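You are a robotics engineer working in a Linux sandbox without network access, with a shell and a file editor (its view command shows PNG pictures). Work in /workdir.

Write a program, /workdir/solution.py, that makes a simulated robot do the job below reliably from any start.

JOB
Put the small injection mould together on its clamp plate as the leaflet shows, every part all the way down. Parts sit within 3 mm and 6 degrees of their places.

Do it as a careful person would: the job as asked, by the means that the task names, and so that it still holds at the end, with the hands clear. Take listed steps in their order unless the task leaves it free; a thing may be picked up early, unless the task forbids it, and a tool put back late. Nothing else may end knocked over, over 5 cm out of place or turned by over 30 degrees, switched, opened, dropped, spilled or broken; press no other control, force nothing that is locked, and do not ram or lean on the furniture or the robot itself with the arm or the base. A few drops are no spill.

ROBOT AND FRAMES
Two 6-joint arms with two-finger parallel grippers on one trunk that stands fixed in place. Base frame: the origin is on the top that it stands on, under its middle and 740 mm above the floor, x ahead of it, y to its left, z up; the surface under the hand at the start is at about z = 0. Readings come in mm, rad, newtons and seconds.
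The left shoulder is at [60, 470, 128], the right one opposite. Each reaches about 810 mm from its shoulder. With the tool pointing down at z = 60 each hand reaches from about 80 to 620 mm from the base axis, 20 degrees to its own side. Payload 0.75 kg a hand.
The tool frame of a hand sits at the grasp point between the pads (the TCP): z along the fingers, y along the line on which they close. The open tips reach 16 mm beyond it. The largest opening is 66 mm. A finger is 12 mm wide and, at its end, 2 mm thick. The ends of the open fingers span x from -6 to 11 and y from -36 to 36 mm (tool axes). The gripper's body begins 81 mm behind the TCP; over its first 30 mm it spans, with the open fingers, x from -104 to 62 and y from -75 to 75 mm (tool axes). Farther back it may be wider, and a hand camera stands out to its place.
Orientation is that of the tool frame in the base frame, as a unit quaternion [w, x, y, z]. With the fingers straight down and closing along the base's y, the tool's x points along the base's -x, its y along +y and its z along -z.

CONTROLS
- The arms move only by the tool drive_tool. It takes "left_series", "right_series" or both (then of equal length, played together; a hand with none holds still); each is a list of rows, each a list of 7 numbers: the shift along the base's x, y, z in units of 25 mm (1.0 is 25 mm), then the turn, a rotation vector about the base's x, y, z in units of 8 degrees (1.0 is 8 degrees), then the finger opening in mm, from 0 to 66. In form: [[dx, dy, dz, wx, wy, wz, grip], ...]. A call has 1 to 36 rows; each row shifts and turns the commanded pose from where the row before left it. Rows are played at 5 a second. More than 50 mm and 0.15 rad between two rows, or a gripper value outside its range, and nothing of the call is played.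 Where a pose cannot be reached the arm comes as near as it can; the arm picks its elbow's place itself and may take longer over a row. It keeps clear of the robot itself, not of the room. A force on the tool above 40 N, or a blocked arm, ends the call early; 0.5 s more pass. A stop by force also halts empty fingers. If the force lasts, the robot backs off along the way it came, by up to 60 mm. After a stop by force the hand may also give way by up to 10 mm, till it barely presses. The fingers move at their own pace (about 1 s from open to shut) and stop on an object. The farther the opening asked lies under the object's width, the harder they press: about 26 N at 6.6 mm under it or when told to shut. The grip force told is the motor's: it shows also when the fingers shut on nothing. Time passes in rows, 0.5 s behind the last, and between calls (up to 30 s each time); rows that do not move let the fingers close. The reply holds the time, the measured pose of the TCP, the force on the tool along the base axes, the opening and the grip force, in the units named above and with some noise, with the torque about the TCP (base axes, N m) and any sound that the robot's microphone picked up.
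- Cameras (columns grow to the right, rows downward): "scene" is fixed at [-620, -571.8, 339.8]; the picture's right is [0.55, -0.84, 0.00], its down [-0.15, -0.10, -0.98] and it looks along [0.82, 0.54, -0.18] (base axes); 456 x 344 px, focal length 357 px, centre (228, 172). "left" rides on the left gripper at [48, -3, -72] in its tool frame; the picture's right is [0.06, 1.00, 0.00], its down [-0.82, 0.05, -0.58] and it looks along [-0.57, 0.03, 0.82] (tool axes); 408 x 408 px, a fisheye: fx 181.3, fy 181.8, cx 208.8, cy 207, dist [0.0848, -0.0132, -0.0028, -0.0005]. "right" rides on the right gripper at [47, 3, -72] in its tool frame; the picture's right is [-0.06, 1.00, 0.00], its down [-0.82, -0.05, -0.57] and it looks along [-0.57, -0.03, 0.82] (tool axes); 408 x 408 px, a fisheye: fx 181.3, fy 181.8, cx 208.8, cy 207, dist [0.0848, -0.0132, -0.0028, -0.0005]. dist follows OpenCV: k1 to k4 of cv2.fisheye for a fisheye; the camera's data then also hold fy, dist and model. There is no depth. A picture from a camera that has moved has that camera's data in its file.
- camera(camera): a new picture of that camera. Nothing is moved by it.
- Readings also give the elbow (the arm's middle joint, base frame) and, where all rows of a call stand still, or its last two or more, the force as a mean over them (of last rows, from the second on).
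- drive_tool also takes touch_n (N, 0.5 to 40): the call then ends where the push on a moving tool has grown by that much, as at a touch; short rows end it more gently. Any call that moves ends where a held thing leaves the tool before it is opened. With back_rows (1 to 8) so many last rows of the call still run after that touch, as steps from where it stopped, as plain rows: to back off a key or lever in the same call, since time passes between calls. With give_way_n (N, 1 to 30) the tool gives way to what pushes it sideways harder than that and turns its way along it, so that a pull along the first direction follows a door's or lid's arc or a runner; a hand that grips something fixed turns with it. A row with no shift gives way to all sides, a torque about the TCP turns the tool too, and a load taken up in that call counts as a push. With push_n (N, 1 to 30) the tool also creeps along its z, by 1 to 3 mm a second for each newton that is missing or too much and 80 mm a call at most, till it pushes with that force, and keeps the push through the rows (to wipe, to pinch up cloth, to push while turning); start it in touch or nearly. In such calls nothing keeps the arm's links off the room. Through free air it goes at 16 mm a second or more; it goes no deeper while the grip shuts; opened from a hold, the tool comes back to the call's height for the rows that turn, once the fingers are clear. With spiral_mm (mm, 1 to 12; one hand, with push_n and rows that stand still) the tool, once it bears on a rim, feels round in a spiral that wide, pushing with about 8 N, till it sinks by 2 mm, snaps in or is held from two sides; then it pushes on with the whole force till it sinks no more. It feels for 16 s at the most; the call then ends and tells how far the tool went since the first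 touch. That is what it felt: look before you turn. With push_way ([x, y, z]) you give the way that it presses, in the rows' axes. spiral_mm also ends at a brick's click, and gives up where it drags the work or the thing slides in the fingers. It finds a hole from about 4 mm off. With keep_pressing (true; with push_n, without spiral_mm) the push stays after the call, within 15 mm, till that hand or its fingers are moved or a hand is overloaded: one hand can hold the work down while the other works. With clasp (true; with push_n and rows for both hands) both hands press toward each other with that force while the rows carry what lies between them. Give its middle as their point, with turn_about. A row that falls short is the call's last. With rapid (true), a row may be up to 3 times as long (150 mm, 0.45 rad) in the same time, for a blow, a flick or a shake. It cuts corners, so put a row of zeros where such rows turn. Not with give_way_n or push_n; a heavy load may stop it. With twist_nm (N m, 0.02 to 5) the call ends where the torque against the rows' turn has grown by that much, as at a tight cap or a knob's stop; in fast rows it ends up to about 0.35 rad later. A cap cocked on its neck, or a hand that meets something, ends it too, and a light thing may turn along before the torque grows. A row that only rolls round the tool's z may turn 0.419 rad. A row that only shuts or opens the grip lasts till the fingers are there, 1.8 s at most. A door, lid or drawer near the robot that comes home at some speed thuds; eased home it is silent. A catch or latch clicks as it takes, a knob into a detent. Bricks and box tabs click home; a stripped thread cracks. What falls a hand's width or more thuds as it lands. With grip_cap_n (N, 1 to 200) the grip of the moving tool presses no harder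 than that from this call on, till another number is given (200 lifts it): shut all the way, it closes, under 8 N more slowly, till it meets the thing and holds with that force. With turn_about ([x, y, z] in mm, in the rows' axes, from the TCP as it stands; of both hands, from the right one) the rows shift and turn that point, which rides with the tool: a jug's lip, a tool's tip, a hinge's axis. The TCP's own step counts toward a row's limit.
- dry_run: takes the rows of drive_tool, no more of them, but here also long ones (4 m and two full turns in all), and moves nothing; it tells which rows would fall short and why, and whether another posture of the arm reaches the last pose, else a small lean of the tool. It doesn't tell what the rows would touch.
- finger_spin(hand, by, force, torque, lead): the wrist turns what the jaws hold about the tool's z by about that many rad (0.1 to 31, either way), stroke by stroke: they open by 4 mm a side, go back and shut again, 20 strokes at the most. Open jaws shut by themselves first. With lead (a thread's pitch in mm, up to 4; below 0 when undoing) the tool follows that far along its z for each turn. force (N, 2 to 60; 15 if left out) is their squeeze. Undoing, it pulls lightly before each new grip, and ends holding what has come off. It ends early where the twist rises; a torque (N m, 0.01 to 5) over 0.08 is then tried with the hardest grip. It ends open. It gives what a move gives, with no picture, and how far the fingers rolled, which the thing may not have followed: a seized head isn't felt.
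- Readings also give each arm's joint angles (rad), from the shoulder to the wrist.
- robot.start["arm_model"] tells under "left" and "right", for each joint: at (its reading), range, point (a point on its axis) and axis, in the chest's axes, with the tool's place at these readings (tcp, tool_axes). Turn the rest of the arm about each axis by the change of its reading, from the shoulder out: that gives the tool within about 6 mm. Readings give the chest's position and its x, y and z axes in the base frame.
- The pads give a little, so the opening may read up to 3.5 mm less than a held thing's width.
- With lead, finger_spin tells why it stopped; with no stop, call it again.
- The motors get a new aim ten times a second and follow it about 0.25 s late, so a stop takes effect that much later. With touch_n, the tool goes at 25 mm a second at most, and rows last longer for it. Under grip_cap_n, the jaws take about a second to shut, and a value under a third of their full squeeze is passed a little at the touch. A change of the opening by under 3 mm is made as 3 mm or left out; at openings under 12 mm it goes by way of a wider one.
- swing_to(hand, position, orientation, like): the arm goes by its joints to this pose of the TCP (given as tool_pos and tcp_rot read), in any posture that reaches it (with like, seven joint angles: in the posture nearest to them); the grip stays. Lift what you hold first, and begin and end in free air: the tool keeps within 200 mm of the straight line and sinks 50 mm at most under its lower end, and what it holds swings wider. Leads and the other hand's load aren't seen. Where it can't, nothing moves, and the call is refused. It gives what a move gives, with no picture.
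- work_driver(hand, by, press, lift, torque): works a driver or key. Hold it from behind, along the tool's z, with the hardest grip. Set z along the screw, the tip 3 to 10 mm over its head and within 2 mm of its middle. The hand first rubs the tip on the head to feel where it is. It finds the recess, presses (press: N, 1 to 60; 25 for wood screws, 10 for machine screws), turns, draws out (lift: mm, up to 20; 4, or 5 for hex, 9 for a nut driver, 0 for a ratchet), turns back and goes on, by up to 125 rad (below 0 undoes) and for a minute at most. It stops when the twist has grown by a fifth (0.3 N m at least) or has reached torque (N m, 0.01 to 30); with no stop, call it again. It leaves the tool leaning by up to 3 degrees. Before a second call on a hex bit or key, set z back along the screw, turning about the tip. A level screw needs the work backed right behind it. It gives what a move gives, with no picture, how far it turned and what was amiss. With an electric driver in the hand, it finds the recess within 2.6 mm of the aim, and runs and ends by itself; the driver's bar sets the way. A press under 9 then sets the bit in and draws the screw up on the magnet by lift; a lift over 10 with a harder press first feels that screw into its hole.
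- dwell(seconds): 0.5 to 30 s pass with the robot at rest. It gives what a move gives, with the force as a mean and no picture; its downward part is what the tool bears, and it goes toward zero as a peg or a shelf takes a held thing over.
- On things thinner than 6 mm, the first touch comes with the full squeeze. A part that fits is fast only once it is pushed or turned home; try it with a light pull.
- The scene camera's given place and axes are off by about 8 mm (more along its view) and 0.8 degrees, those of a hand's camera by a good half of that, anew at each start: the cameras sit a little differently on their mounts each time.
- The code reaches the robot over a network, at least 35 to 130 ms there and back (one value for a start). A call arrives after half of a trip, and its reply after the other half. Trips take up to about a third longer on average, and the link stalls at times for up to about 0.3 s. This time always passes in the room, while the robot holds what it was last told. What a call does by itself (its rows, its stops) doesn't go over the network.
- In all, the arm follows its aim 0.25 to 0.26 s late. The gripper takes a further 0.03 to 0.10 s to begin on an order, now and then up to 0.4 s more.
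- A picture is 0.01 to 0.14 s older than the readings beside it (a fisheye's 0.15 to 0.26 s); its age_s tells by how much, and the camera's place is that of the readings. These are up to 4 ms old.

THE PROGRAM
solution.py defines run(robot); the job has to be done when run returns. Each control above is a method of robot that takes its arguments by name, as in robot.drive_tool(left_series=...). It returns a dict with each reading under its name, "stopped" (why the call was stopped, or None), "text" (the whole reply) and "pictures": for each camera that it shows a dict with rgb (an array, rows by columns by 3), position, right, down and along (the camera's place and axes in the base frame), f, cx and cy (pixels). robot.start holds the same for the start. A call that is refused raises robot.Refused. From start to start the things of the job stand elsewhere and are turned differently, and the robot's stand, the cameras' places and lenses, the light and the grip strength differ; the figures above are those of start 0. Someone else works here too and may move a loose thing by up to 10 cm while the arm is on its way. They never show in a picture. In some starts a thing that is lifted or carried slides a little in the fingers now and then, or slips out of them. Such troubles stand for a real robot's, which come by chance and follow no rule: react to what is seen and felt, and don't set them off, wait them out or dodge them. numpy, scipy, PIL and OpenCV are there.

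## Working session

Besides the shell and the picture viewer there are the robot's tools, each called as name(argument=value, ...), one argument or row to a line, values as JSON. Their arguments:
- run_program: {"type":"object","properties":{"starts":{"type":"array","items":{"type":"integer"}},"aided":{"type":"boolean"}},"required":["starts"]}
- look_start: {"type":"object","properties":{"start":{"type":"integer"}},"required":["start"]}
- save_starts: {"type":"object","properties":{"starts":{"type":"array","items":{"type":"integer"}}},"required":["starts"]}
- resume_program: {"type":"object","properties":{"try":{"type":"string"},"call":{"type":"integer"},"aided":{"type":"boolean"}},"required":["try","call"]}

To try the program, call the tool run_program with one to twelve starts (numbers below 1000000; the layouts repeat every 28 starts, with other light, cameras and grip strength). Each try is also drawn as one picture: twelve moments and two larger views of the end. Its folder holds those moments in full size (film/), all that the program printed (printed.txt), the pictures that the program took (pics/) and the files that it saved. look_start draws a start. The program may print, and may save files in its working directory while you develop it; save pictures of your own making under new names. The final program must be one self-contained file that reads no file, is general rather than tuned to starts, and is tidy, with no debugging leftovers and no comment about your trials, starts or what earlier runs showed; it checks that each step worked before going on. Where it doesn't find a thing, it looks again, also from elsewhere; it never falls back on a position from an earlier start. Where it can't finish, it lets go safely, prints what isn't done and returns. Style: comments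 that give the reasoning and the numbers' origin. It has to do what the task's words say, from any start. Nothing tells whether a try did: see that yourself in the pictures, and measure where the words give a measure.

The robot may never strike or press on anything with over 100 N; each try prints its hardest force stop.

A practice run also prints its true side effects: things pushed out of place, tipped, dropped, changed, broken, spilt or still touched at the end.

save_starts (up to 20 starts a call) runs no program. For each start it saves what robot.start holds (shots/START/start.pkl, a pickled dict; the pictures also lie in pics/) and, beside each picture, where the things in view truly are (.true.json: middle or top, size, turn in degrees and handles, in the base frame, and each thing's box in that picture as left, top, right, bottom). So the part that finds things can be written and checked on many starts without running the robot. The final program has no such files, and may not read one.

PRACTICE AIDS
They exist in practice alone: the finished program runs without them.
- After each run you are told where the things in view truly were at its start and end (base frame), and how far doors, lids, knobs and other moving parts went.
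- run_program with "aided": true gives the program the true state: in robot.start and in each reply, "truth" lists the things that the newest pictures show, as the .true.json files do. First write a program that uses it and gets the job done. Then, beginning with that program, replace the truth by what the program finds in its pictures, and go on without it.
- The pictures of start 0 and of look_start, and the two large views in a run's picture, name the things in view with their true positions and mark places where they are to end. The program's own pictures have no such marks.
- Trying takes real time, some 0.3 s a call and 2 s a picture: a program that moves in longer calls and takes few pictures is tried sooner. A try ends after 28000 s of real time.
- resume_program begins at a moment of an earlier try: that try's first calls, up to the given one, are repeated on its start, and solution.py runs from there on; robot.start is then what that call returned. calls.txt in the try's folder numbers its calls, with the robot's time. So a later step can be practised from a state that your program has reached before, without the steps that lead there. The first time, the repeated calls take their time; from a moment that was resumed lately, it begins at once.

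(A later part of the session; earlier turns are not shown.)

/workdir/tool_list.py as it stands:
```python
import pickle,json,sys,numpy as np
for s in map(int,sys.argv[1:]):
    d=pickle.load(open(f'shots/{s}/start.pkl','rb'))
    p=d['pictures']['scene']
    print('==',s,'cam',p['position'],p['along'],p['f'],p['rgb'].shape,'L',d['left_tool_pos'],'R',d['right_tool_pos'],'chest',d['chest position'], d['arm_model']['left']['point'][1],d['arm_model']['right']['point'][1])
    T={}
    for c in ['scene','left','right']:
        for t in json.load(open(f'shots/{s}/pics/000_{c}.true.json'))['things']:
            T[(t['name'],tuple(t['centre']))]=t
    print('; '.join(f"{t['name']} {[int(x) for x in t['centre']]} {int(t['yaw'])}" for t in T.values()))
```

View /workdir/v/sc0.png

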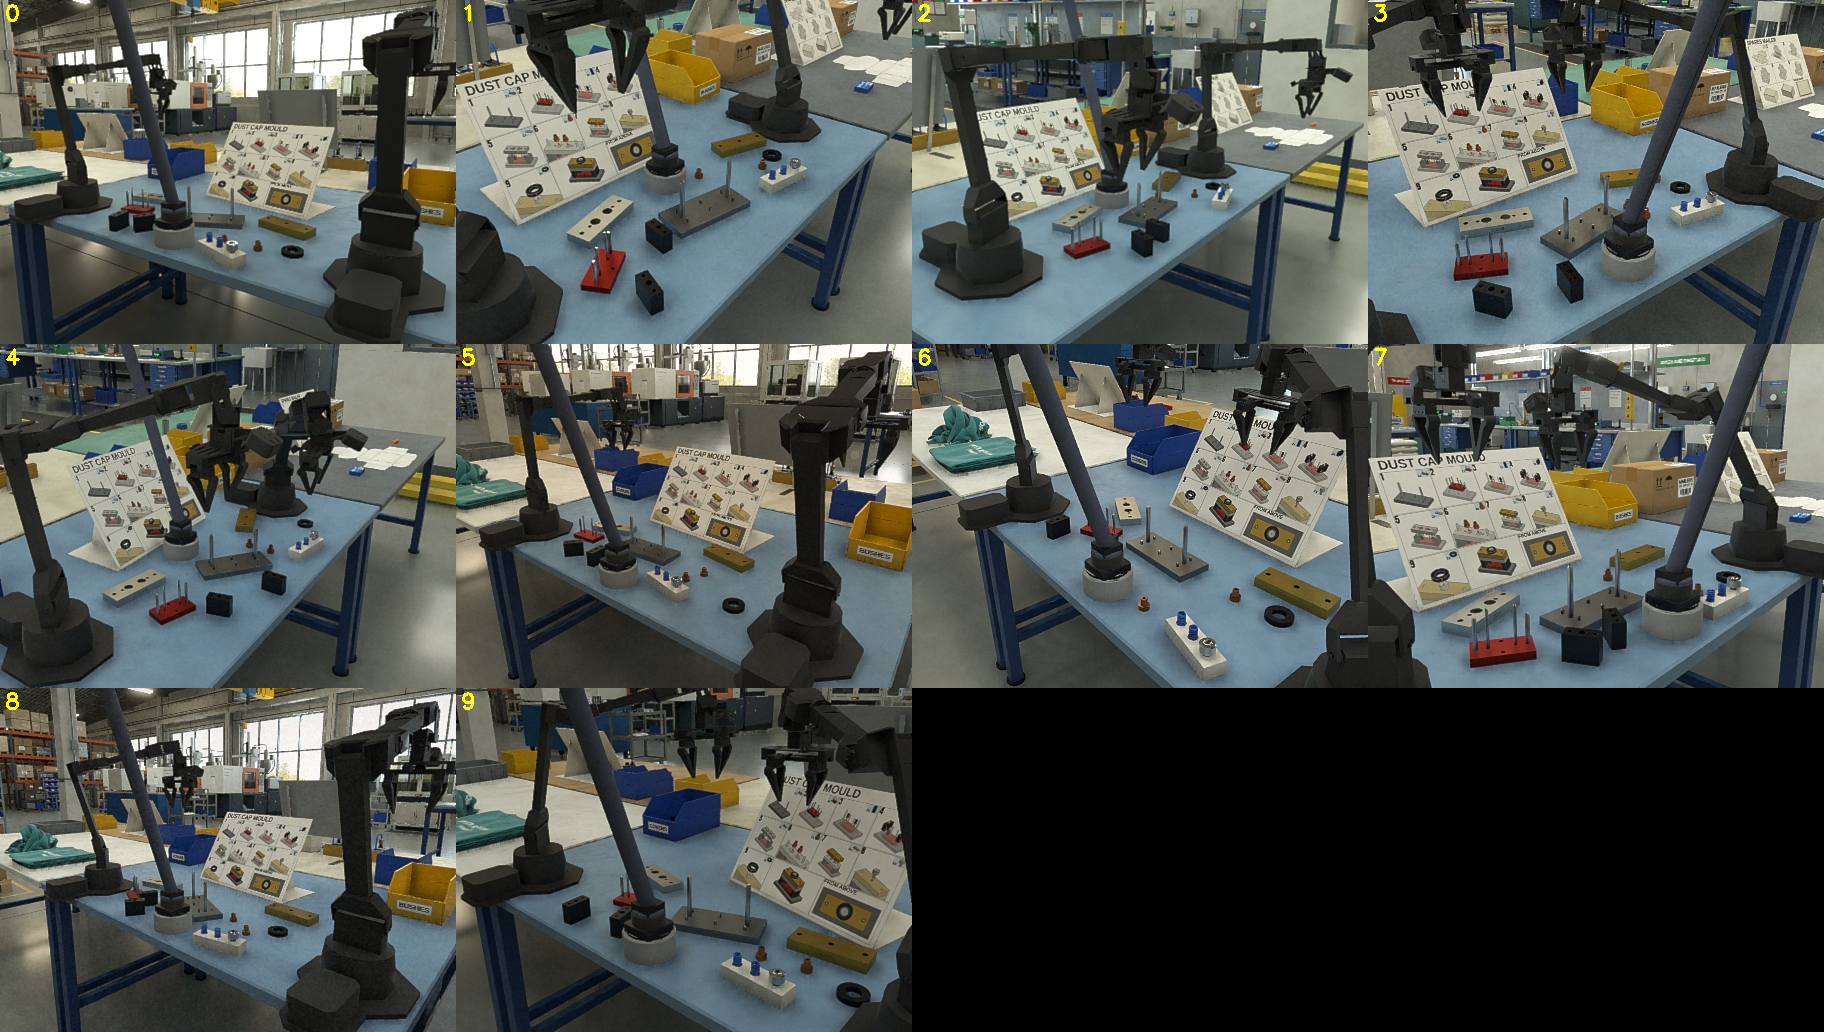

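View /workdir/v/sc1.png

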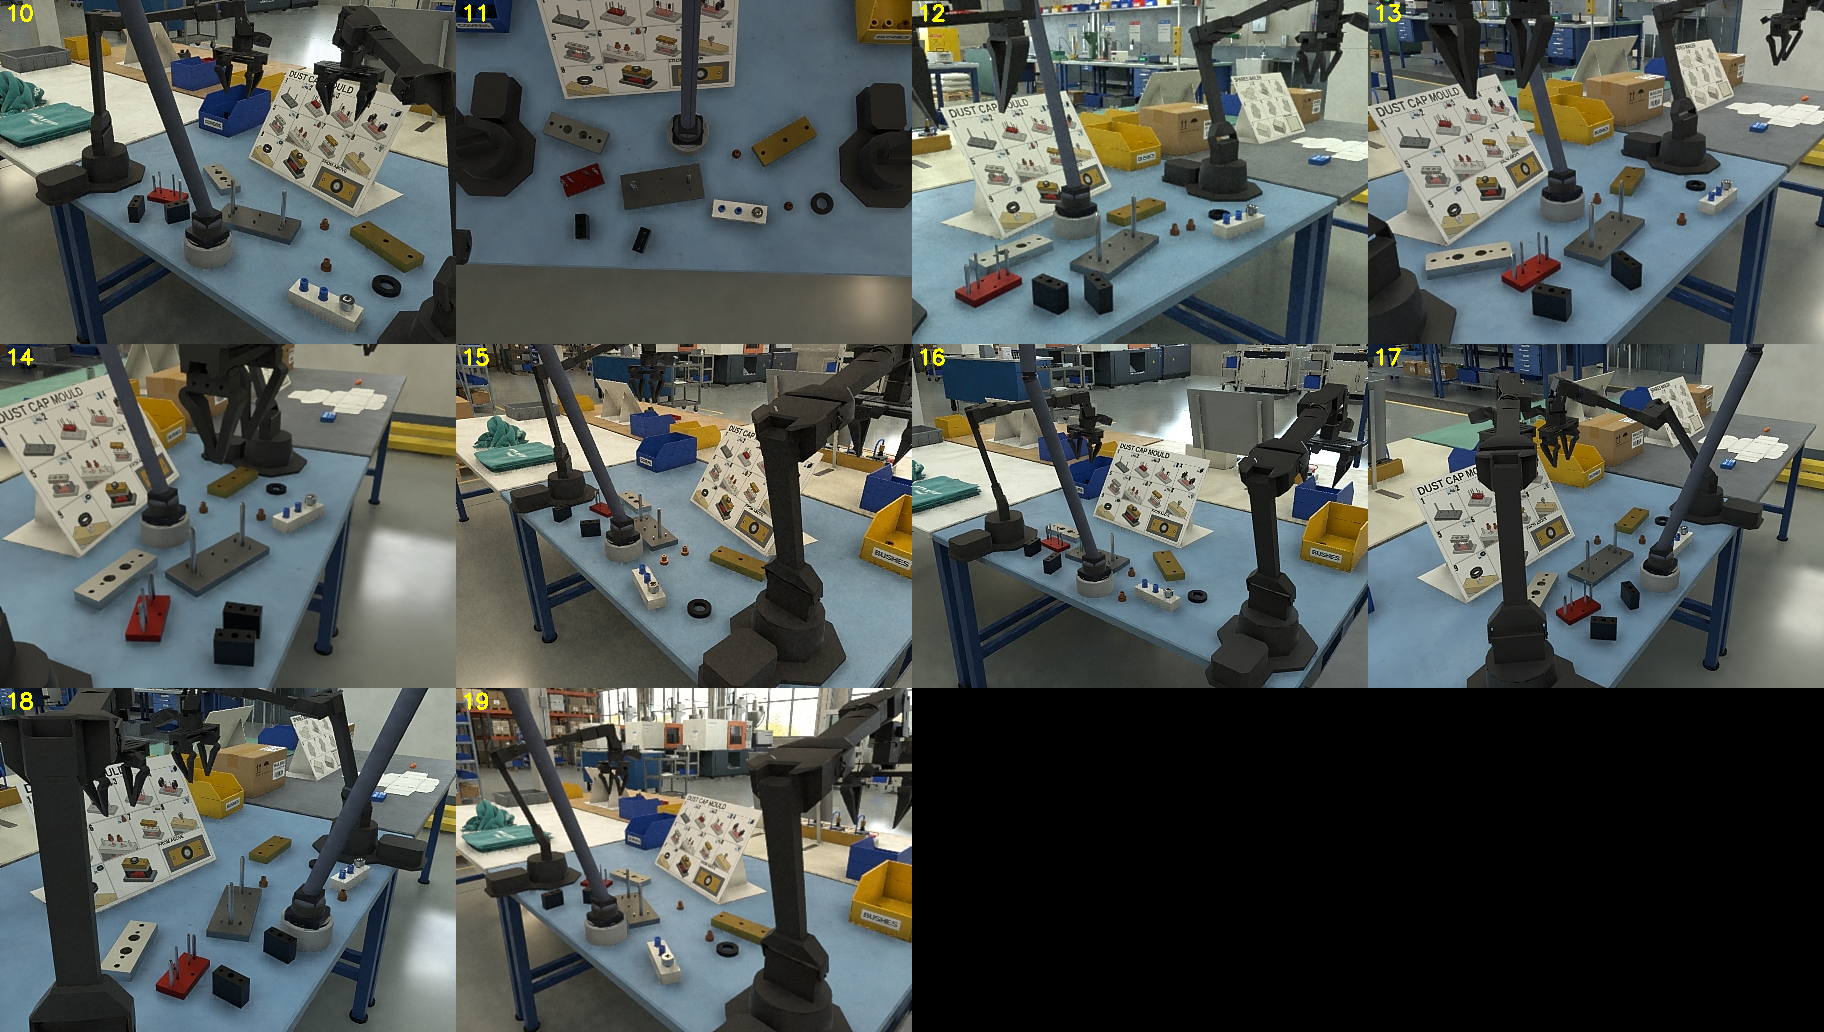

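save_starts(
  starts=[20,21,22,23,24,25,26,27,28,29,30,31],
)

```text
shots/20: start.pkl, pics/000_scene.true.json, pics/000_right.true.json, pics/000_left.true.json
shots/21: start.pkl, pics/000_scene.true.json, pics/000_right.true.json, pics/000_left.true.json
shots/22: start.pkl, pics/000_scene.true.json, pics/000_right.true.json, pics/000_left.true.json
shots/23: start.pkl, pics/000_scene.true.json, pics/000_right.true.json, pics/000_left.true.json
shots/24: start.pkl, pics/000_scene.true.json, pics/000_right.true.json, pics/000_left.true.json
shots/25: start.pkl, pics/000_scene.true.json, pics/000_right.true.json, pics/000_left.true.json
shots/26: start.pkl, pics/000_scene.true.json, pics/000_right.true.json, pics/000_left.true.json
shots/27: start.pkl, pics/000_scene.true.json, pics/000_right.true.json, pics/000_left.true.json
shots/28: start.pkl, pics/000_scene.true.json, pics/000_right.true.json, pics/000_left.true.json
shots/29: start.pkl, pics/000_scene.true.json, pics/000_right.true.json, pics/000_left.true.json
shots/30: start.pkl, pics/000_scene.true.json, pics/000_right.true.json, pics/000_left.true.json
shots/31: start.pkl, pics/000_scene.true.json, pics/000_right.true.json, pics/000_left.true.json
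```

```bash
cd /workdir; python3 tool_list.py $(seq 20 31) | sed 's/; \(sensor\|brass\)[^;]*//g'; cat > solution.py <<'E'
import numpy as np, pickle
from scipy.spatial.transform import Rotation as Rot

def q2R(q): return Rot.from_quat([q[1],q[2],q[3],q[0]]).as_matrix()
class A:
    def __init__(s,robot,h):
        s.r=robot;s.h=h;s.last=robot.start
        s.p=np.array(robot.start[h+'_tool_pos'],float);s.R=q2R(robot.start[h+'_tcp_rot']);s.g=66
    def go(s,p,R,step=40):
        d=np.array(p)-s.p; w=Rot.from_matrix(R@s.R.T).as_rotvec()
        n=int(max(1,np.ceil(np.linalg.norm(d)/step),np.ceil(np.linalg.norm(w)/0.12)))
        rows=[list(d/n/25)+list(np.degrees(w)/n/8)+[s.g]]*n+[[0]*6+[s.g]]*2
        s.last=s.r.drive_tool(**{s.h+'_series':rows})
        s.p=np.array(p,float);s.R=R
        print(s.h,np.round(p),s.last['text'], list(s.last['pictures']))
    def pic(s,name):
        r=s.r.camera(camera=s.h)
        pickle.dump(r,open(name+'.pkl','wb'))
        print(r['text'])
        return r
D=np.diag([-1.,1,-1])
def rz(a): return Rot.from_euler('z',a,degrees=True).as_matrix()
def ry(a): return Rot.from_euler('y',a,degrees=True).as_matrix()
def run(robot):
    print([a for a in dir(robot) if not a.startswith('_')])
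    L=A(robot,'left');Rr=A(robot,'right')
    Rr.go([300,-400,300],D)
    L.go([330,150,260],ry(-25)@D); L.pic('a0')
    for i,(y,z) in enumerate([(130,190),(40,190),(-50,190),(-50,130),(40,130),(130,130)]):
        L.go([380+ (z-130)*0.5,y+20,z],ry(-25)@D); L.pic(f'b{i}')
E
```

```text
== 20 cam [-431.5 -721.4  471.7] [ 0.6637  0.6747 -0.3229] 369.7 (344, 456, 3) L [293.1, 413.9, 300.7] R [300.3, -469.6, 325.7] chest [0.2, 0.0, 128.0] [60.0, 470.0, 0.0] [60.0, -470.0, 0.0]
mould clamp plate [155, 54, 54] -108; spacer block [14, 142, 22] -113; spacer block [58, 268, 22] -89; ejector pin plate [169, 340, 39] -73; return spring [34, -114, 31] -83; return spring [38, -152, 31] -83; core plate [272, 271, 10] -98; core insert [130, -107, 12] -117; core insert [165, -158, 12] -107; cavity plate [271, -168, 11] -103; sprue bush [44, -193, 30] -83; locating ring [142, -241, 6] -119; mould leaflet [450, 115, 133] -91
== 21 cam [-626.9  601.4  424.9] [ 0.7562 -0.5919 -0.2789] 472.6 (344, 456, 3) L [307.4, 404.3, 299.6] R [300.7, -470.0, 325.1] chest [-0.2, 0.1, 127.9] [60.0, 470.0, 0.0] [60.0, -470.0, 0.0]
mould clamp plate [115, 51, 54] -85; spacer block [-71, 177, 22] -103; spacer block [-37, 227, 22] -91; ejector pin plate [44, 253, 39] -81; return spring [-6, -92, 31] -115; return spring [-22, -127, 31] -115; core plate [201, 283, 10] -81; core insert [66, -101, 12] -96; core insert [59, -164, 12] -101; cavity plate [155, -146, 11] -71; sprue bush [-40, -165, 30] -115; locating ring [41, -317, 6] -82; mould leaflet [380, 116, 133] -85
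== 22 cam [842.1 575.3 540.9] [-0.6947 -0.6077 -0.3849] 419.3 (344, 456, 3) L [396.0, 469.5, 252.5] R [394.1, -416.1, 257.8] chest [-0.1, 0.1, 128.1] [60.0, 470.0, 0.0] [60.0, -470.0, 0.0]
mould clamp plate [108, -10, 54] 90; spacer block [226, -91, 22] 56; spacer block [228, -171, 22] 83; ejector pin plate [146, -271, 39] 114; return spring [221, 184, 31] 110; return spring [208, 220, 31] 110; core plate [29, -281, 10] 101; core insert [252, 63, 12] 55; core insert [107, 193, 12] 62; cavity plate [-3, 213, 11] 105; sprue bush [194, 259, 30] 110; locating ring [103, 289, 6] 92; parts block [207, 223, 13] 110
== 23 cam [ 898.  1044.7  405. ] [-0.564  -0.8021 -0.1965] 472.6 (344, 456, 3) L [300.2, 470.1, 325.6] R [255.3, -332.6, 341.8] chest [0.0, 0.1, 128.0] [60.0, 470.0, 0.0] [60.0, -470.0, 0.0]
mould clamp plate [114, 8, 54] 89; spacer block [143, -143, 22] 97; spacer block [236, -242, 22] 101; ejector pin plate [119, -278, 39] 91; return spring [259, 139, 31] 105; return spring [249, 176, 31] 105; core plate [19, -257, 10] 73; core insert [221, 10, 12] 93; core insert [97, 142, 12] 93; cavity plate [20, 209, 11] 105; sprue bush [238, 216, 30] 105; locating ring [207, 317, 6] 75; parts block [248, 180, 13] 105
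== 24 cam [561.4 844.  386.2] [-0.3914 -0.8804 -0.2676] 472.4 (344, 456, 3) L [300.3, 470.2, 325.8] R [290.5, -445.1, 362.7] chest [-0.0, 0.2, 127.9] [60.0, 470.0, 0.0] [60.0, -470.0, 0.0]
mould clamp plate [160, -102, 54] 64; spacer block [250, -246, 22] 106; spacer block [259, -323, 22] 103; ejector pin plate [130, -290, 39] 81; return spring [313, 74, 31] 123; return spring [292, 106, 31] 123; core plate [23, -252, 10] 84; core insert [279, 14, 12] 100; core insert [124, 158, 12] 95; cavity plate [38, 185, 11] 78; sprue bush [269, 141, 30] 123; locating ring [249, 276, 6] 65
== 25 cam [ 961.3 -897.5  532.7] [-0.6349  0.721  -0.2777] 472.6 (344, 456, 3) L [300.3, 470.2, 325.7] R [276.8, -405.2, 386.4] chest [-0.0, -0.0, 127.9] [60.0, 470.0, 0.0] [60.0, -470.0, 0.0]
mould clamp plate [101, -29, 54] 90; spacer block [239, -63, 22] 79; spacer block [206, -135, 22] 129; ejector pin plate [117, -192, 39] 93; return spring [239, 70, 31] 69; return spring [253, 106, 31] 69; core plate [3, -281, 10] 81; core insert [174, 123, 12] 76; core insert [98, 202, 12] 62; cavity plate [3, 178, 11] 66; sprue bush [268, 145, 30] 69; locating ring [129, 328, 6] 64
== 26 cam [957.1 937.3 612.8] [-0.5882 -0.7275 -0.3533] 472.6 (344, 456, 3) L [300.2, 469.5, 306.1] R [362.5, -385.7, 309.9] chest [0.1, -0.2, 128.1] [60.0, 470.0, 0.0] [60.0, -470.0, 0.0]
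mould clamp plate [119, -13, 54] 99; spacer block [130, -149, 22] 99; spacer block [261, -177, 22] 94; ejector pin plate [107, -296, 39] 103; return spring [207, 238, 31] 54; return spring [230, 269, 31] 54; core plate [26, -251, 10] 91; core insert [229, 44, 12] 105; core insert [98, 141, 12] 69; cavity plate [0, 177, 11] 74; sprue bush [254, 302, 30] 54; locating ring [113, 302, 6] 112; parts block [232, 272, 13] 54
== 27 cam [-323.3  717.1  517.2] [ 0.6069 -0.6644 -0.4363] 426.8 (344, 456, 3) L [358.1, 412.2, 258.2] R [290.3, -20.2, 255.5] chest [-0.1, 0.2, 128.2] [60.0, 470.0, 0.0] [60.0, -470.0, 0.0]
mould clamp plate [171, 35, 54] -76; spacer block [60, 95, 22] -105; spacer block [14, 296, 22] -62; ejector pin plate [132, 290, 39] -72; return spring [47, -174, 31] -83; return spring [51, -212, 31] -83; core plate [240, 307, 10] -109; core insert [168, -120, 12] -69; cavity plate [274, -222, 11] -92; sprue bush [56, -253, 30] -83; locating ring [188, -185, 6] -68; mould leaflet [475, -7, 133] -93; parts bin [630, 540, 60] -89; parts block [52, -216, 13] -83
== 28 cam [-704.9 -902.6  634.7] [ 0.6694  0.6444 -0.3698] 472.6 (344, 456, 3) L [287.6, 304.3, 295.0] R [300.4, -470.1, 325.0] chest [0.1, -0.0, 128.0] [60.0, 470.0, 0.0] [60.0, -470.0, 0.0]
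mould clamp plate [165, 9, 54] -65; spacer block [17, 121, 22] -119; spacer block [-10, 189, 22] -80; ejector pin plate [127, 265, 39] -79; return spring [0, -107, 31] -108; return spring [-12, -144, 31] -108; core plate [243, 302, 10] -82; core insert [55, -112, 12] -83; core insert [68, -197, 12] -72; cavity plate [225, -198, 11] -102; sprue bush [-24, -184, 30] -108; locating ring [93, -272, 6] -63; mould leaflet [463, -20, 133] -100
== 29 cam [461.6 916.6 374.5] [-0.3123 -0.9214 -0.2315] 472.6 (344, 456, 3) L [396.8, 468.9, 296.7] R [326.7, -354.9, 301.1] chest [-0.1, 0.1, 127.9] [60.0, 470.0, 0.0] [60.0, -470.0, 0.0]
mould clamp plate [145, -30, 54] 77; spacer block [141, -172, 22] 81; spacer block [227, -286, 22] 72; ejector pin plate [119, -292, 39] 121; return spring [201, 151, 31] 77; return spring [210, 188, 31] 77; core plate [6, -202, 10] 102; core insert [43, 74, 12] 107; core insert [139, 215, 12] 74; cavity plate [30, 269, 11] 70; sprue bush [219, 229, 30] 77; locating ring [127, 283, 6] 86; parts block [211, 192, 13] 77
== 30 cam [603.4 847.9 350.3] [-0.4425 -0.8658 -0.2334] 472.6 (344, 456, 3) L [395.6, 470.5, 252.5] R [377.9, -319.7, 257.2] chest [0.2, 0.0, 128.0] [60.0, 470.0, 0.0] [60.0, -470.0, 0.0]
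mould clamp plate [133, -3, 54] 96; spacer block [238, -124, 22] 87; spacer block [249, -206, 22] 69; ejector pin plate [145, -273, 39] 74; return spring [264, 166, 31] 105; return spring [254, 203, 31] 105; core plate [16, -162, 10] 100; core insert [76, 130, 12] 79; core insert [165, 197, 12] 84; cavity plate [32, 252, 11] 106; sprue bush [242, 243, 30] 105; locating ring [169, 314, 6] 97; parts block [252, 207, 13] 105
== 31 cam [-371.8 -633.9  392.7] [ 0.5868  0.7529 -0.2979] 429.3 (344, 456, 3) L [300.0, 189.0, 257.8] R [334.9, -116.8, 256.3] chest [0.0, 0.2, 128.0] [60.0, 470.0, 0.0] [60.0, -470.0, 0.0]
mould clamp plate [135, -5, 54] -78; spacer block [3, 128, 22] -98; spacer block [39, 251, 22] -56; ejector pin plate [148, 224, 39] -115; return spring [48, -207, 31] -99; return spring [42, -245, 31] -99; core plate [265, 140, 10] -108; core insert [157, -140, 12] -68; core insert [104, -147, 12] -60; cavity plate [261, -240, 11] -111; sprue bush [36, -286, 30] -99; locating ring [152, -314, 6] -87; mould leaflet [456, 64, 133] -85; parts block [42, -249, 13] -99
```

```bash
cd /workdir; python3 -c "
import json
for s in (28,3,6):
  for t in json.load(open(f'shots/{s}/pics/000_scene.true.json'))['things']:
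    if t['name'] in('mould leaflet','parts block'): print(t)
"
python3 -c "
import pickle,numpy as np,cv2
ims=[]
for s,b in ((6,(240,50,456,230)),(7,(0,90,216,270)),(1,(0,40,216,220)),(12,(0,80,216,260))):
    d=pickle.load(open(f'shots/{s}/start.pkl','rb'))
    im=d['pictures']['scene']['rgb'][b[1]:b[3],b[0]:b[2],::-1].copy()
    ims.append(cv2.resize(im,None,fx=3.5,fy=3.5,interpolation=cv2.INTER_CUBIC))
cv2.imwrite('v/a.png',np.vstack([np.hstack(ims[:2]),np.hstack(ims[2:])]))
"
```

```text
{'name': 'mould leaflet', 'centre': [463.0, -20.0, 133.0], 'size': [420.0, 193.0, 265.0], 'yaw': -100.0, 'tilt': 0, 'foot_top_z': [0.0, 265.0], 'box': [221, 104, 348, 227]}
{'name': 'mould leaflet', 'centre': [456.0, 64.0, 133.0], 'size': [420.0, 193.0, 265.0], 'yaw': -85.0, 'tilt': 0, 'foot_top_z': [0.0, 265.0], 'box': [9, 67, 210, 228]}
{'name': 'parts block', 'centre': [42.0, -249.0, 13.0], 'size': [124.0, 40.0, 26.0], 'yaw': -99.0, 'tilt': 0, 'foot_top_z': [0.0, 26.0], 'box': [302, 198, 357, 226]}
{'name': 'mould leaflet', 'centre': [458.0, 13.0, 133.0], 'size': [420.0, 193.0, 265.0], 'yaw': -92.0, 'tilt': 0, 'foot_top_z': [0.0, 265.0], 'box': [257, 64, 434, 225]}
{'name': 'parts block', 'centre': [4.0, -235.0, 13.0], 'size': [124.0, 40.0, 26.0], 'yaw': -105.0, 'tilt': 0, 'foot_top_z': [0.0, 26.0], 'box': [253, 270, 315, 337]}
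```

View /workdir/v/a.png

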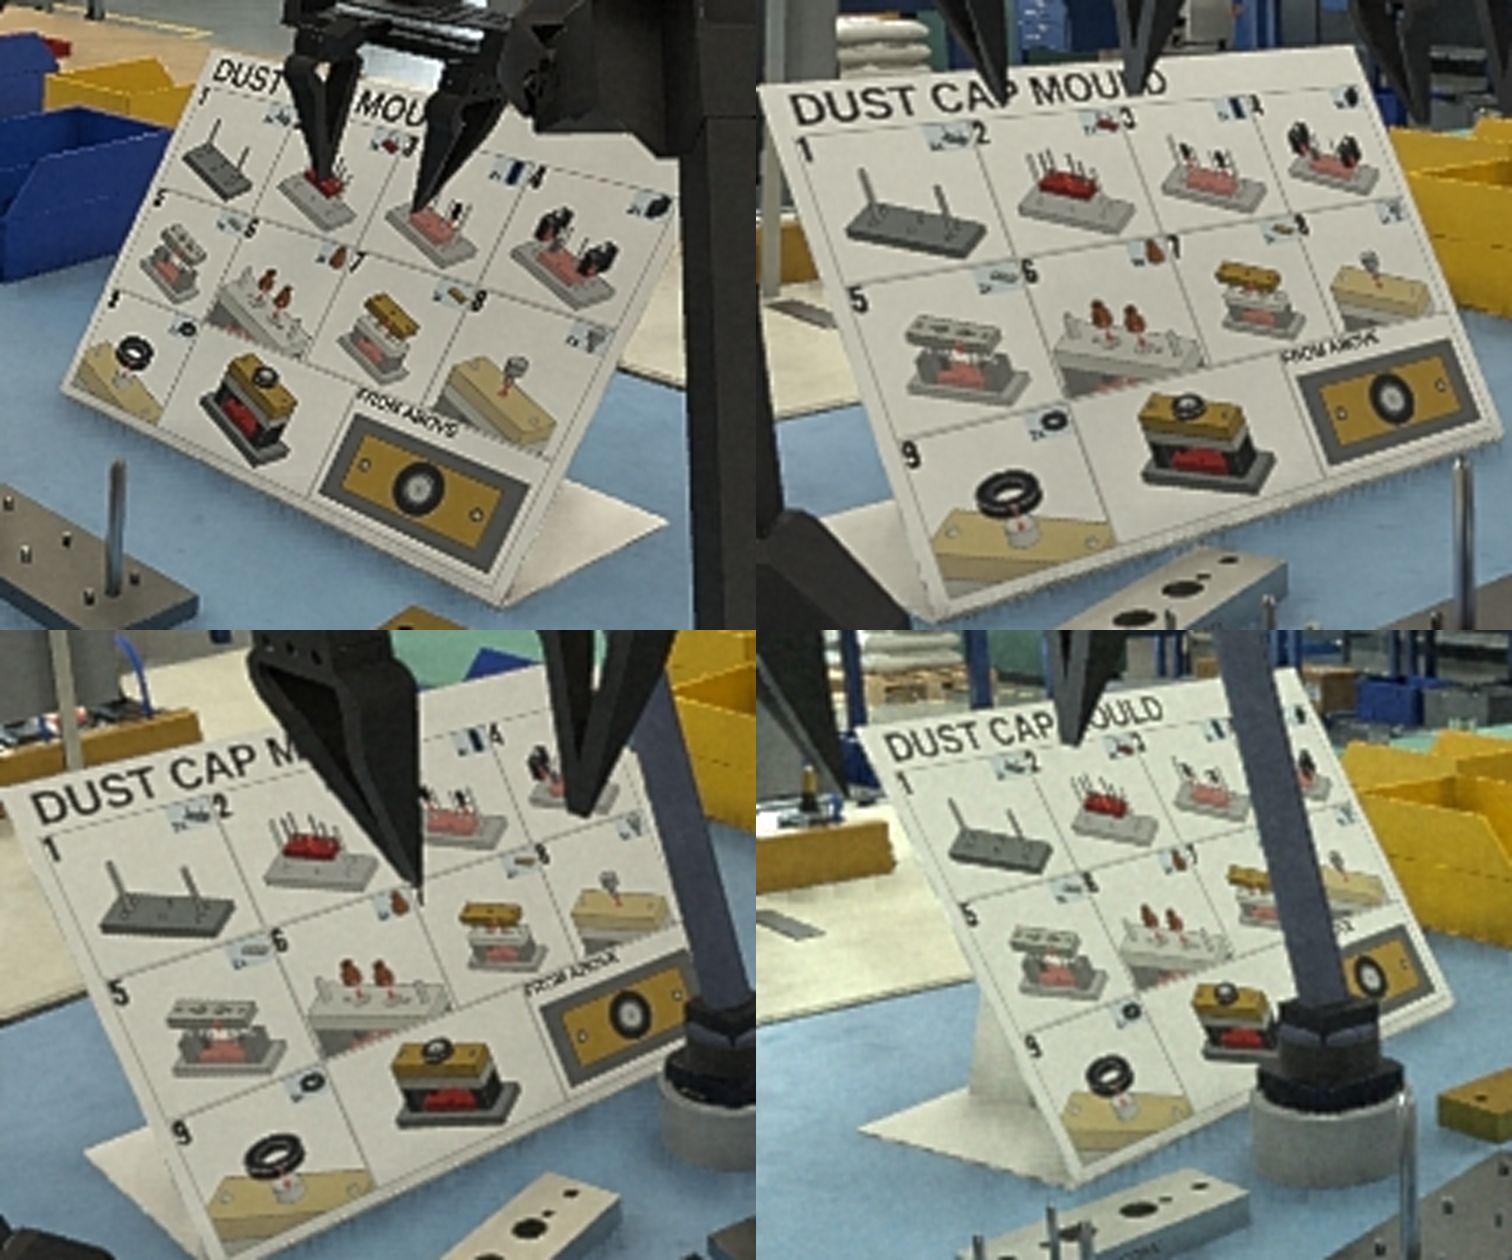

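```bash
cd /workdir; cat > solution.py <<'E'
import numpy as np, pickle
from scipy.spatial.transform import Rotation as Rot

def q2R(q): return Rot.from_quat([q[1],q[2],q[3],q[0]]).as_matrix()
class A:
    def __init__(s,robot,h):
        s.r=robot;s.h=h;s.last=robot.start
        s.p=np.array(robot.start[h+'_tool_pos'],float);s.R=q2R(robot.start[h+'_tcp_rot']);s.g=66
    def go(s,p,R,step=40):
        d=np.array(p)-s.p; w=Rot.from_matrix(R@s.R.T).as_rotvec()
        n=int(max(1,np.ceil(np.linalg.norm(d)/step),np.ceil(np.linalg.norm(w)/0.12)))
        rows=[list(d/n/25)+list(np.degrees(w)/n/8)+[s.g]]*n+[[0]*6+[s.g]]*2
        s.last=s.r.drive_tool(**{s.h+'_series':rows})
        s.p=np.array(p,float);s.R=R
        h=s.h;l=s.last
        print(s.h,np.round(p),l[h+'_tool_pos'],np.round(np.degrees(Rot.from_matrix(q2R(l[h+'_tcp_rot'])@R.T).as_rotvec()),2),l[h+'_force'],l['stopped'],l['time_s'], list(s.last['pictures']))
    def pic(s,name):
        r=s.r.camera(camera=s.h)
        r=dict(r)
        for k in s.last:
            if k not in r: r[k]=s.last[k]
        pickle.dump(r,open(name+'.pkl','wb'))
        return r
D=np.diag([-1.,1,-1])
def rz(a): return Rot.from_euler('z',a,degrees=True).as_matrix()
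def ry(a): return Rot.from_euler('y',a,degrees=True).as_matrix()
def run(robot):
    print([a for a in dir(robot) if not a.startswith('_')])
    L=A(robot,'left');Rr=A(robot,'right')
    Rr.go([300,-400,300],D)
    print(Rr.last['text'])
    R=rz(-10)@ry(-25)@D
    def lp(u,z,d): return np.array([463,-20,0])+rz(-10)@np.array([-96+z*0.47-d/0.9,u,z])
    L.go(lp(150,260,110),R); print(L.pic('a0')['text'])
    for i,(u,z) in enumerate([(140,215),(45,215),(-45,215),(-140,215),(-140,135),(-45,135),(45,135),(140,135)]):
        L.go(lp(u,z+15,45),R); L.pic(f'b{i}')
    L.go([300,200,200],D);L.pic('c0')
    L.go([200,0,200],D);L.pic('c1')
    L.go([170,0,150],D);L.pic('c2')
    L.go([170,0,150],ry(20)@D);L.pic('c3')
    L.go([130,265,150],ry(20)@D);L.pic('c4')
    L.go([130,265,110],ry(20)@D);L.pic('c5')
    L.go([243,302,110],ry(20)@D);L.pic('c6')
    L.go([243,302,50],ry(20)@D);L.pic('c7')
    L.go([243,302,130],ry(20)@D)
    L.go([10,170,130],rz(-90)@ry(20)@D);L.pic('c8')
    L.go([5,160,80],rz(-90)@ry(20)@D);L.pic('c9')
    L.go([5,160,200],rz(-90)@ry(20)@D)
    L.go([300,300,200],D)
    Rr.go([225,-198,150],ry(20)@D);Rr.pic('d0')
    Rr.go([225,-198,55],ry(20)@D);Rr.pic('d1')
    Rr.go([225,-198,100],ry(20)@D)
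    Rr.go([93,-272,100],rz(90)@ry(20)@D);Rr.pic('d2')
    Rr.go([93,-272,45],rz(90)@D);Rr.pic('d3')
    Rr.go([68,-197,55],rz(90)@D);Rr.pic('d4')
    Rr.go([68,-197,100],rz(90)@D)
    Rr.go([-12,-170,100],rz(110)@D);Rr.pic('d5')
    Rr.go([-12,-170,75],rz(150)@D);Rr.pic('d6')
    Rr.go([-12,-170,200],rz(90)@D)
E
echo ok
```

```text
ok
```

run_program(
  starts=[0],
  aided=true,
)

```text
start 0: the program ran to its end; ended at 62 s after 59 calls; force stops 0; side effects: none; picture: runs/004_start0/film.png
truly, at the start (base frame, mm): mould clamp plate middle [165.0, 9.0, 54.0], turned -65.0 degrees; spacer block middle [17.0, 121.0, 22.0], turned -119.0 degrees; spacer block middle [-10.0, 189.0, 22.0], turned -80.0 degrees; ejector pin plate middle [127.0, 265.0, 39.0], turned -79.0 degrees; return spring middle [0.0, -107.0, 31.0], turned -108.0 degrees; return spring middle [-12.0, -144.0, 31.0], turned -108.0 degrees; core plate middle [243.0, 302.0, 10.0], turned -82.0 degrees; core insert middle [55.0, -112.0, 12.0], turned -83.0 degrees; core insert middle [68.0, -197.0, 12.0], turned -72.0 degrees; cavity plate middle [225.0, -198.0, 11.0], turned -102.0 degrees; sprue bush middle [-24.0, -184.0, 30.0], turned -108.0 degrees; locating ring middle [93.0, -272.0, 6.0], turned -63.0 degrees; sensor cover middle [559.0, 511.0, 25.0], turned -89.0 degrees; sensor cover middle [557.0, 571.0, 25.0], turned -89.0 degrees; brass bush middle [554.0, -461.0, 15.0], turned 0.0 degrees; sensor cover middle [630.0, 511.0, 25.0], turned -93.0 degrees
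truly, at the end (base frame, mm): mould clamp plate middle [165.0, 9.0, 54.0], turned -65.0 degrees; spacer block middle [17.0, 121.0, 22.0], turned -119.0 degrees; spacer block middle [-10.0, 189.0, 22.0], turned -80.0 degrees; ejector pin plate middle [127.0, 265.0, 39.0], turned -79.0 degrees; return spring middle [0.0, -107.0, 31.0], turned -108.0 degrees; return spring middle [-12.0, -144.0, 31.0], turned -108.0 degrees; core plate middle [243.0, 302.0, 10.0], turned -82.0 degrees; core insert middle [55.0, -112.0, 12.0], turned -83.0 degrees; core insert middle [68.0, -197.0, 12.0], turned -72.0 degrees; cavity plate middle [225.0, -198.0, 11.0], turned -102.0 degrees; sprue bush middle [-24.0, -184.0, 30.0], turned -108.0 degrees; locating ring middle [93.0, -272.0, 6.0], turned -63.0 degrees; parts block middle [-13.0, -147.0, 13.0], turned -108.0 degrees; parts bin middle [630.0, 540.0, 60.0], turned -89.0 degrees
left [ 364. -145.  150.] [389.7, 6.2, 124.3] [2.17 1.06 0.12] [5.8, -10.0, 0.3] None 10.4 []
left [381. -51. 150.] [405.4, 97.2, 129.2] [1.68 0.86 0.12] [5.2, -7.6, 0.3] None 12.1 []
left [396.  37. 150.] [421.1, 187.3, 134.3] [1.25 1.03 0.03] [4.8, -5.7, 1.2] None 13.7 []
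left [413. 131. 150.] [437.0, 281.2, 136.9] [0.91 1.29 0.07] [4.8, -2.9, 0.2] None 15.3 []
left [300 200 200] [325.8, 350.0, 191.5] [ 0.8   1.15 -0.23] [-0.2, -0.3, -4.2] None 17.2 []
left [200   0 200] [225.3, 153.0, 196.9] [ 0.46 -0.46  0.  ] [-2.8, 5.8, -3.8] None 19.4 []
left [170   0 150] [195.8, 152.7, 143.6] [ 1.03 -0.23  0.11] [2.6, -3.6, 2.9] None 20.8 []
left [170   0 150] [193.5, 154.5, 146.2] [ 0.58 -1.    0.01] [-4.1, 5.6, -2.4] None 22.4 []
left [130 265 150] [158.2, 414.8, 150.1] [ 0.02 -0.3   0.11] [4.2, -3.1, 0.4] None 24.9 []
left [130 265 110] [156.2, 416.0, 112.4] [-0.34 -1.11  0.06] [0.2, -0.7, 3.3] None 26.1 []
left [243 302 110] [263.3, 451.5, 110.1] [-0.21 -0.08  0.15] [-5.0, 0.3, -1.0] None 27.7 []
left [243 302  50] [270.7, 451.6, 51.8] [-0.23 -0.89  0.04] [1.2, -0.5, 3.0] None 29.1 []
left [243 302 130] [267.2, 454.2, 122.3] [-0.11  1.2   0.02] [-0.4, -0.7, -3.6] None 30.6 []
left [ 10 170 130] [38.1, 328.6, 129.5] [0.03 0.12 0.27] [1.3, 4.5, -0.8] None 34.3 []
left [  5 160  80] [33.1, 310.8, 82.9] [-1.04  0.07  0.09] [0.1, -0.3, 3.5] None 35.8 []
left [  5 160 200] [33.1, 313.3, 192.6] [0.95 0.08 0.01] [0.0, 0.5, -4.7] None 37.5 []
left [300 300 200] [323.5, 452.4, 196.3] [ 0.    0.34 -0.34] [-4.8, 0.1, -1.3] None 41.2 []
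right [ 225 -198  150] [221.9, -200.7, 150.6] [-0.45 -0.42  0.08] [-2.0, -3.6, 0.3] None 43.6 []
right [ 225 -198   55] [225.3, -198.0, 58.0] [ 0.05 -0.77 -0.36] [0.8, 1.6, 2.9] None 45.2 []
right [ 225 -198  100] [221.0, -201.0, 89.1] [-1.53  0.87 -0.08] [-0.8, -0.4, -3.8] None 46.6 []
right [  93 -272  100] [92.7, -273.0, 99.5] [-0.36  0.1  -0.35] [0.6, 5.3, 0.1] None 50.4 []
right [  93 -272   45] [92.5, -273.0, 46.5] [-0.57 -0.08  0.32] [-0.5, 5.1, -1.2] None 52.0 []
right [  68 -197   55] [68.0, -202.1, 55.6] [-0.08 -0.08  0.32] [0.6, -6.1, -0.4] None 53.4 []
right [  68 -197  100] [67.0, -203.9, 93.2] [-1.46  0.    0.32] [0.5, -1.7, -3.7] None 54.9 []
right [ -12 -170  100] [-11.7, -174.4, 98.7] [-0.19  0.13 -0.21] [2.0, -4.8, -2.1] None 56.4 []
right [ -12 -170   75] [-13.1, -169.5, 78.0] [ 0.23  0.41 -0.02] [-0.7, 1.3, 2.1] None 58.7 []
right [ -12 -170  200] [-12.4, -170.4, 190.1] [-1.46 -0.16  0.4 ] [-0.2, -1.3, -3.7] None 61.5 []
```

```bash
cd /workdir; ls runs/004_start0 runs/004_start0/pics | head -80; head -50 runs/004_start0/printed.txt; head -20 runs/004_start0/calls.txt | cut -c1-300
```

```text
runs/004_start0:
a0.pkl
b0.pkl
b1.pkl
b2.pkl
b3.pkl
b4.pkl
b5.pkl
b6.pkl
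b7.pkl
c0.pkl
c1.pkl
c2.pkl
c3.pkl
c4.pkl
c5.pkl
c6.pkl
c7.pkl
c8.pkl
c9.pkl
calls.txt
d0.pkl
d1.pkl
d2.pkl
d3.pkl
d4.pkl
d5.pkl
d6.pkl
film
film.png
pics
printed.txt
solution.py

runs/004_start0/pics:
000_left.json
000_left.png
000_right.json
000_right.png
000_scene.json
000_scene.png
003_left.json
003_left.png
006_left.json
006_left.png
008_left.json
008_left.png
010_left.json
010_left.png
012_left.json
012_left.png
015_left.json
015_left.png
017_left.json
017_left.png
019_left.json
019_left.png
021_left.json
021_left.png
024_left.json
024_left.png
026_left.json
026_left.png
028_left.json
028_left.png
031_left.json
031_left.png
033_left.json
033_left.png
035_left.json
035_left.png
038_left.json
038_left.png
040_left.json
040_left.png
044_left.json
044_left.png
046_left.json
046_left.png
051_right.json
['Refused', 'start']
right [ 300 -400  300] [299.5, -400.0, 302.4] [-0.23 -0.23  0.  ] [0.9, 1.3, 3.8] None 1.4 []
time_s: 1.4
left_tool_pos: [352.5, 405.3, 295.5]
left_tcp_rot: [-0.005, 0.0, 1.0, 0.002]
left_force: [0.0, -0.7, -0.4]
left_mean force: [-0.58, -0.16, -0.17]
left_ft_torque: [0.01, -0.03, -0.02]
left_finger_gap: 66.1
left_grip_force: 0.0
left_joint angles: [0.218, -0.169, 0.0, 1.534, -0.002, 1.787, 0.218]
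left_elbow: [68.0, 467.8, 434.1]
right_tool_pos: [299.5, -400.0, 302.4]
right_tcp_rot: [0.002, 0.0, 1.0, -0.002]
right_force: [0.9, 1.3, 3.8]
right_mean force: [1.64, 0.59, 3.3]
right_ft_torque: [-0.09, 0.08, 0.01]
right_finger_gap: 66.1
right_grip_force: 0.1
right_joint angles: [0.288, -0.335, 0.0, 1.667, -0.005, 1.808, 0.286]
right_elbow: [19.0, -482.0, 431.3]
right joints allow a turn about the tool's z of: [2.618, -3.316]
chest position: [-0.2, 0.1, 127.7]
chest axes: [[1.0, 0.0, 0.0], [0.0, 1.0, 0.0], [0.0, 0.0, 1.0]]
left [394. 144. 260.] [392.0, 147.1, 257.8] [0.46 0.38 0.1 ] [-4.0, 4.5, -2.5] None 3.7 []
taken
left [450. 124. 230.] [444.5, 125.7, 226.7] [0.7  0.24 0.04] [-5.3, 6.0, -2.9] None 5.2 []
left [433.  31. 230.] [432.4, 31.1, 223.4] [ 0.38  0.16 -0.14] [-6.7, 10.4, -5.4] None 6.8 []
left [418. -58. 230.] [427.5, -0.7, 223.2] [0.33 0.16 0.08] [-1.8, 3.1, -0.9] None 7.9 []
left [ 401. -151.  230.] [427.0, -1.5, 223.8] [0.32 0.05 0.08] [-0.8, 0.2, 0.7] None 8.7 []
left [ 364. -145.  150.] [389.7, 6.2, 124.3] [2.17 1.06 0.12] [5.8, -10.0, 0.3] None 10.4 []
left [381. -51. 150.] [405.4, 97.2, 129.2] [1.68 0.86 0.12] [5.2, -7.6, 0.3] None 12.1 []
left [396.  37. 150.] [421.1, 187.3, 134.3] [1.25 1.03 0.03] [4.8, -5.7, 1.2] None 13.7 []
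left [413. 131. 150.] [437.0, 281.2, 136.9] [0.91 1.29 0.07] [4.8, -2.9, 0.2] None 15.3 []
left [300 200 200] [325.8, 350.0, 191.5] [ 0.8   1.15 -0.23] [-0.2, -0.3, -4.2] None 17.2 []
left [200   0 200] [225.3, 153.0, 196.9] [ 0.46 -0.46  0.  ] [-2.8, 5.8, -3.8] None 19.4 []
left [170   0 150] [195.8, 152.7, 143.6] [ 1.03 -0.23  0.11] [2.6, -3.6, 2.9] None 20.8 []
left [170   0 150] [193.5, 154.5, 146.2] [ 0.58 -1.    0.01] [-4.1, 5.6, -2.4] None 22.4 []
left [130 265 150] [158.2, 414.8, 150.1] [ 0.02 -0.3   0.11] [4.2, -3.1, 0.4] None 24.9 []
left [130 265 110] [156.2, 416.0, 112.4] [-0.34 -1.11  0.06] [0.2, -0.7, 3.3] None 26.1 []
left [243 302 110] [263.3, 451.5, 110.1] [-0.21 -0.08  0.15] [-5.0, 0.3, -1.0] None 27.7 []
left [243 302  50] [270.7, 451.6, 51.8] [-0.23 -0.89  0.04] [1.2, -0.5, 3.0] None 29.1 []
left [243 302 130] [267.2, 454.2, 122.3] [-0.11  1.2   0.02] [-0.4, -0.7, -3.6] None 30.6 []
left [ 10 170 130] [38.1, 328.6, 129.5] [0.03 0.12 0.27] [1.3, 4.5, -0.8] None 34.3 []
left [  5 160  80] [33.1, 310.8, 82.9] [-1.04  0.07  0.09] [0.1, -0.3, 3.5] None 35.8 []
left [  5 160 200] [33.1, 313.3, 192.6] [0.95 0.08 0.01] [0.0, 0.5, -4.7] None 37.5 []
left [300 300 200] [323.5, 452.4, 196.3] [ 0.    0.34 -0.34] [-4.8, 0.1, -1.3] None 41.2 []
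right [ 225 -198  150] [221.9, -200.7, 150.6] [-0.45 -0.42  0.08] [-2.0, -3.6, 0.3] None 43.6 []
right [ 225 -198   55] [225.3, -198.0, 58.0] [ 0.05 -0.77 -0.36] [0.8, 1.6, 2.9] None 45.2 []
right [ 225 -198  100] [221.0, -201.0, 89.1] [-1.53  0.87 -0.08] [-0.8, -0.4, -3.8] None 46.6 []
1 1.4 s drive_tool
2 3.7 s drive_tool
3 3.8 s camera
4 5.2 s drive_tool
5 5.2 s camera
6 6.8 s drive_tool
7 6.8 s camera
8 7.9 s drive_tool
9 7.9 s camera
10 8.7 s drive_tool
11 8.8 s camera
12 10.4 s drive_tool
13 10.5 s camera
14 12.1 s drive_tool
15 12.1 s camera
16 13.7 s drive_tool
17 13.8 s camera
18 15.3 s drive_tool
19 15.4 s camera
20 17.2 s drive_tool
```

View /workdir/runs/004_start0/film.png

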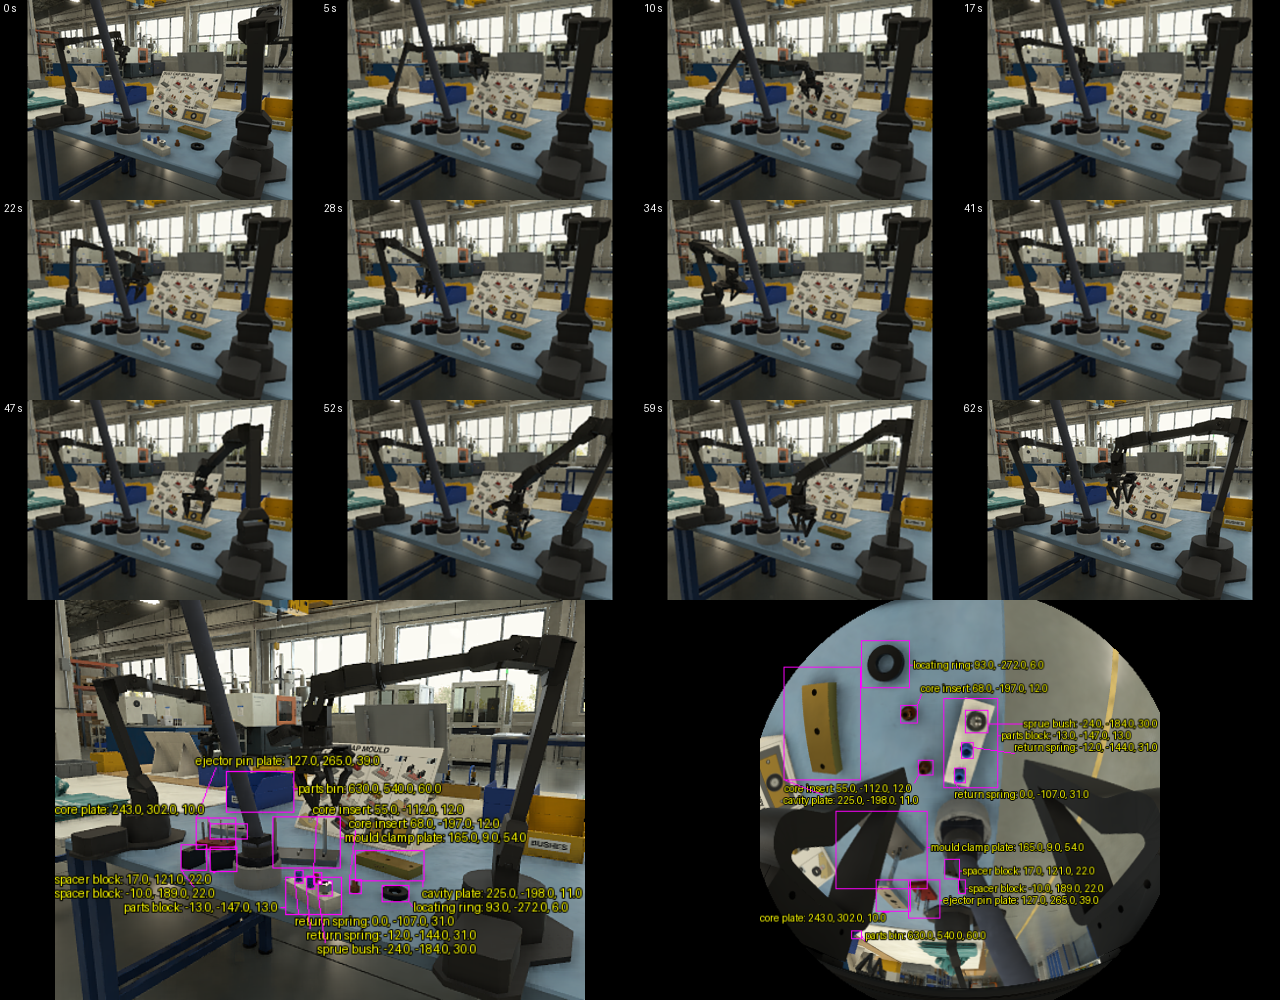

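```bash
cd /workdir; cat > vw.py <<'E'
import pickle,sys,numpy as np,cv2
def mont(ims,nc,out,sc=1):
    ims=[cv2.resize(i,None,fx=sc,fy=sc,interpolation=cv2.INTER_CUBIC) for i in ims]
    while len(ims)%nc: ims.append(ims[0]*0)
    cv2.imwrite(out,np.vstack([np.hstack(ims[i:i+nc]) for i in range(0,len(ims),nc)]))
if __name__=='__main__':
    run=sys.argv[1];nc=int(sys.argv[2]);sc=float(sys.argv[3])
    ims=[]
    for n in sys.argv[4:]:
        d=pickle.load(open(f'runs/{run}/{n}.pkl','rb'))
        im=list(d['pictures'].values())[0]['rgb'][:,:,::-1].copy()
        cv2.putText(im,n,(5,20),0,0.6,(0,255,255),1)
        ims.append(im)
    mont(ims,nc,'v/a.png',sc)
E
python3 vw.py 004_start0 3 1.5 b0 b1 b2 b4 b5 b6
```

```text
(no output)
```

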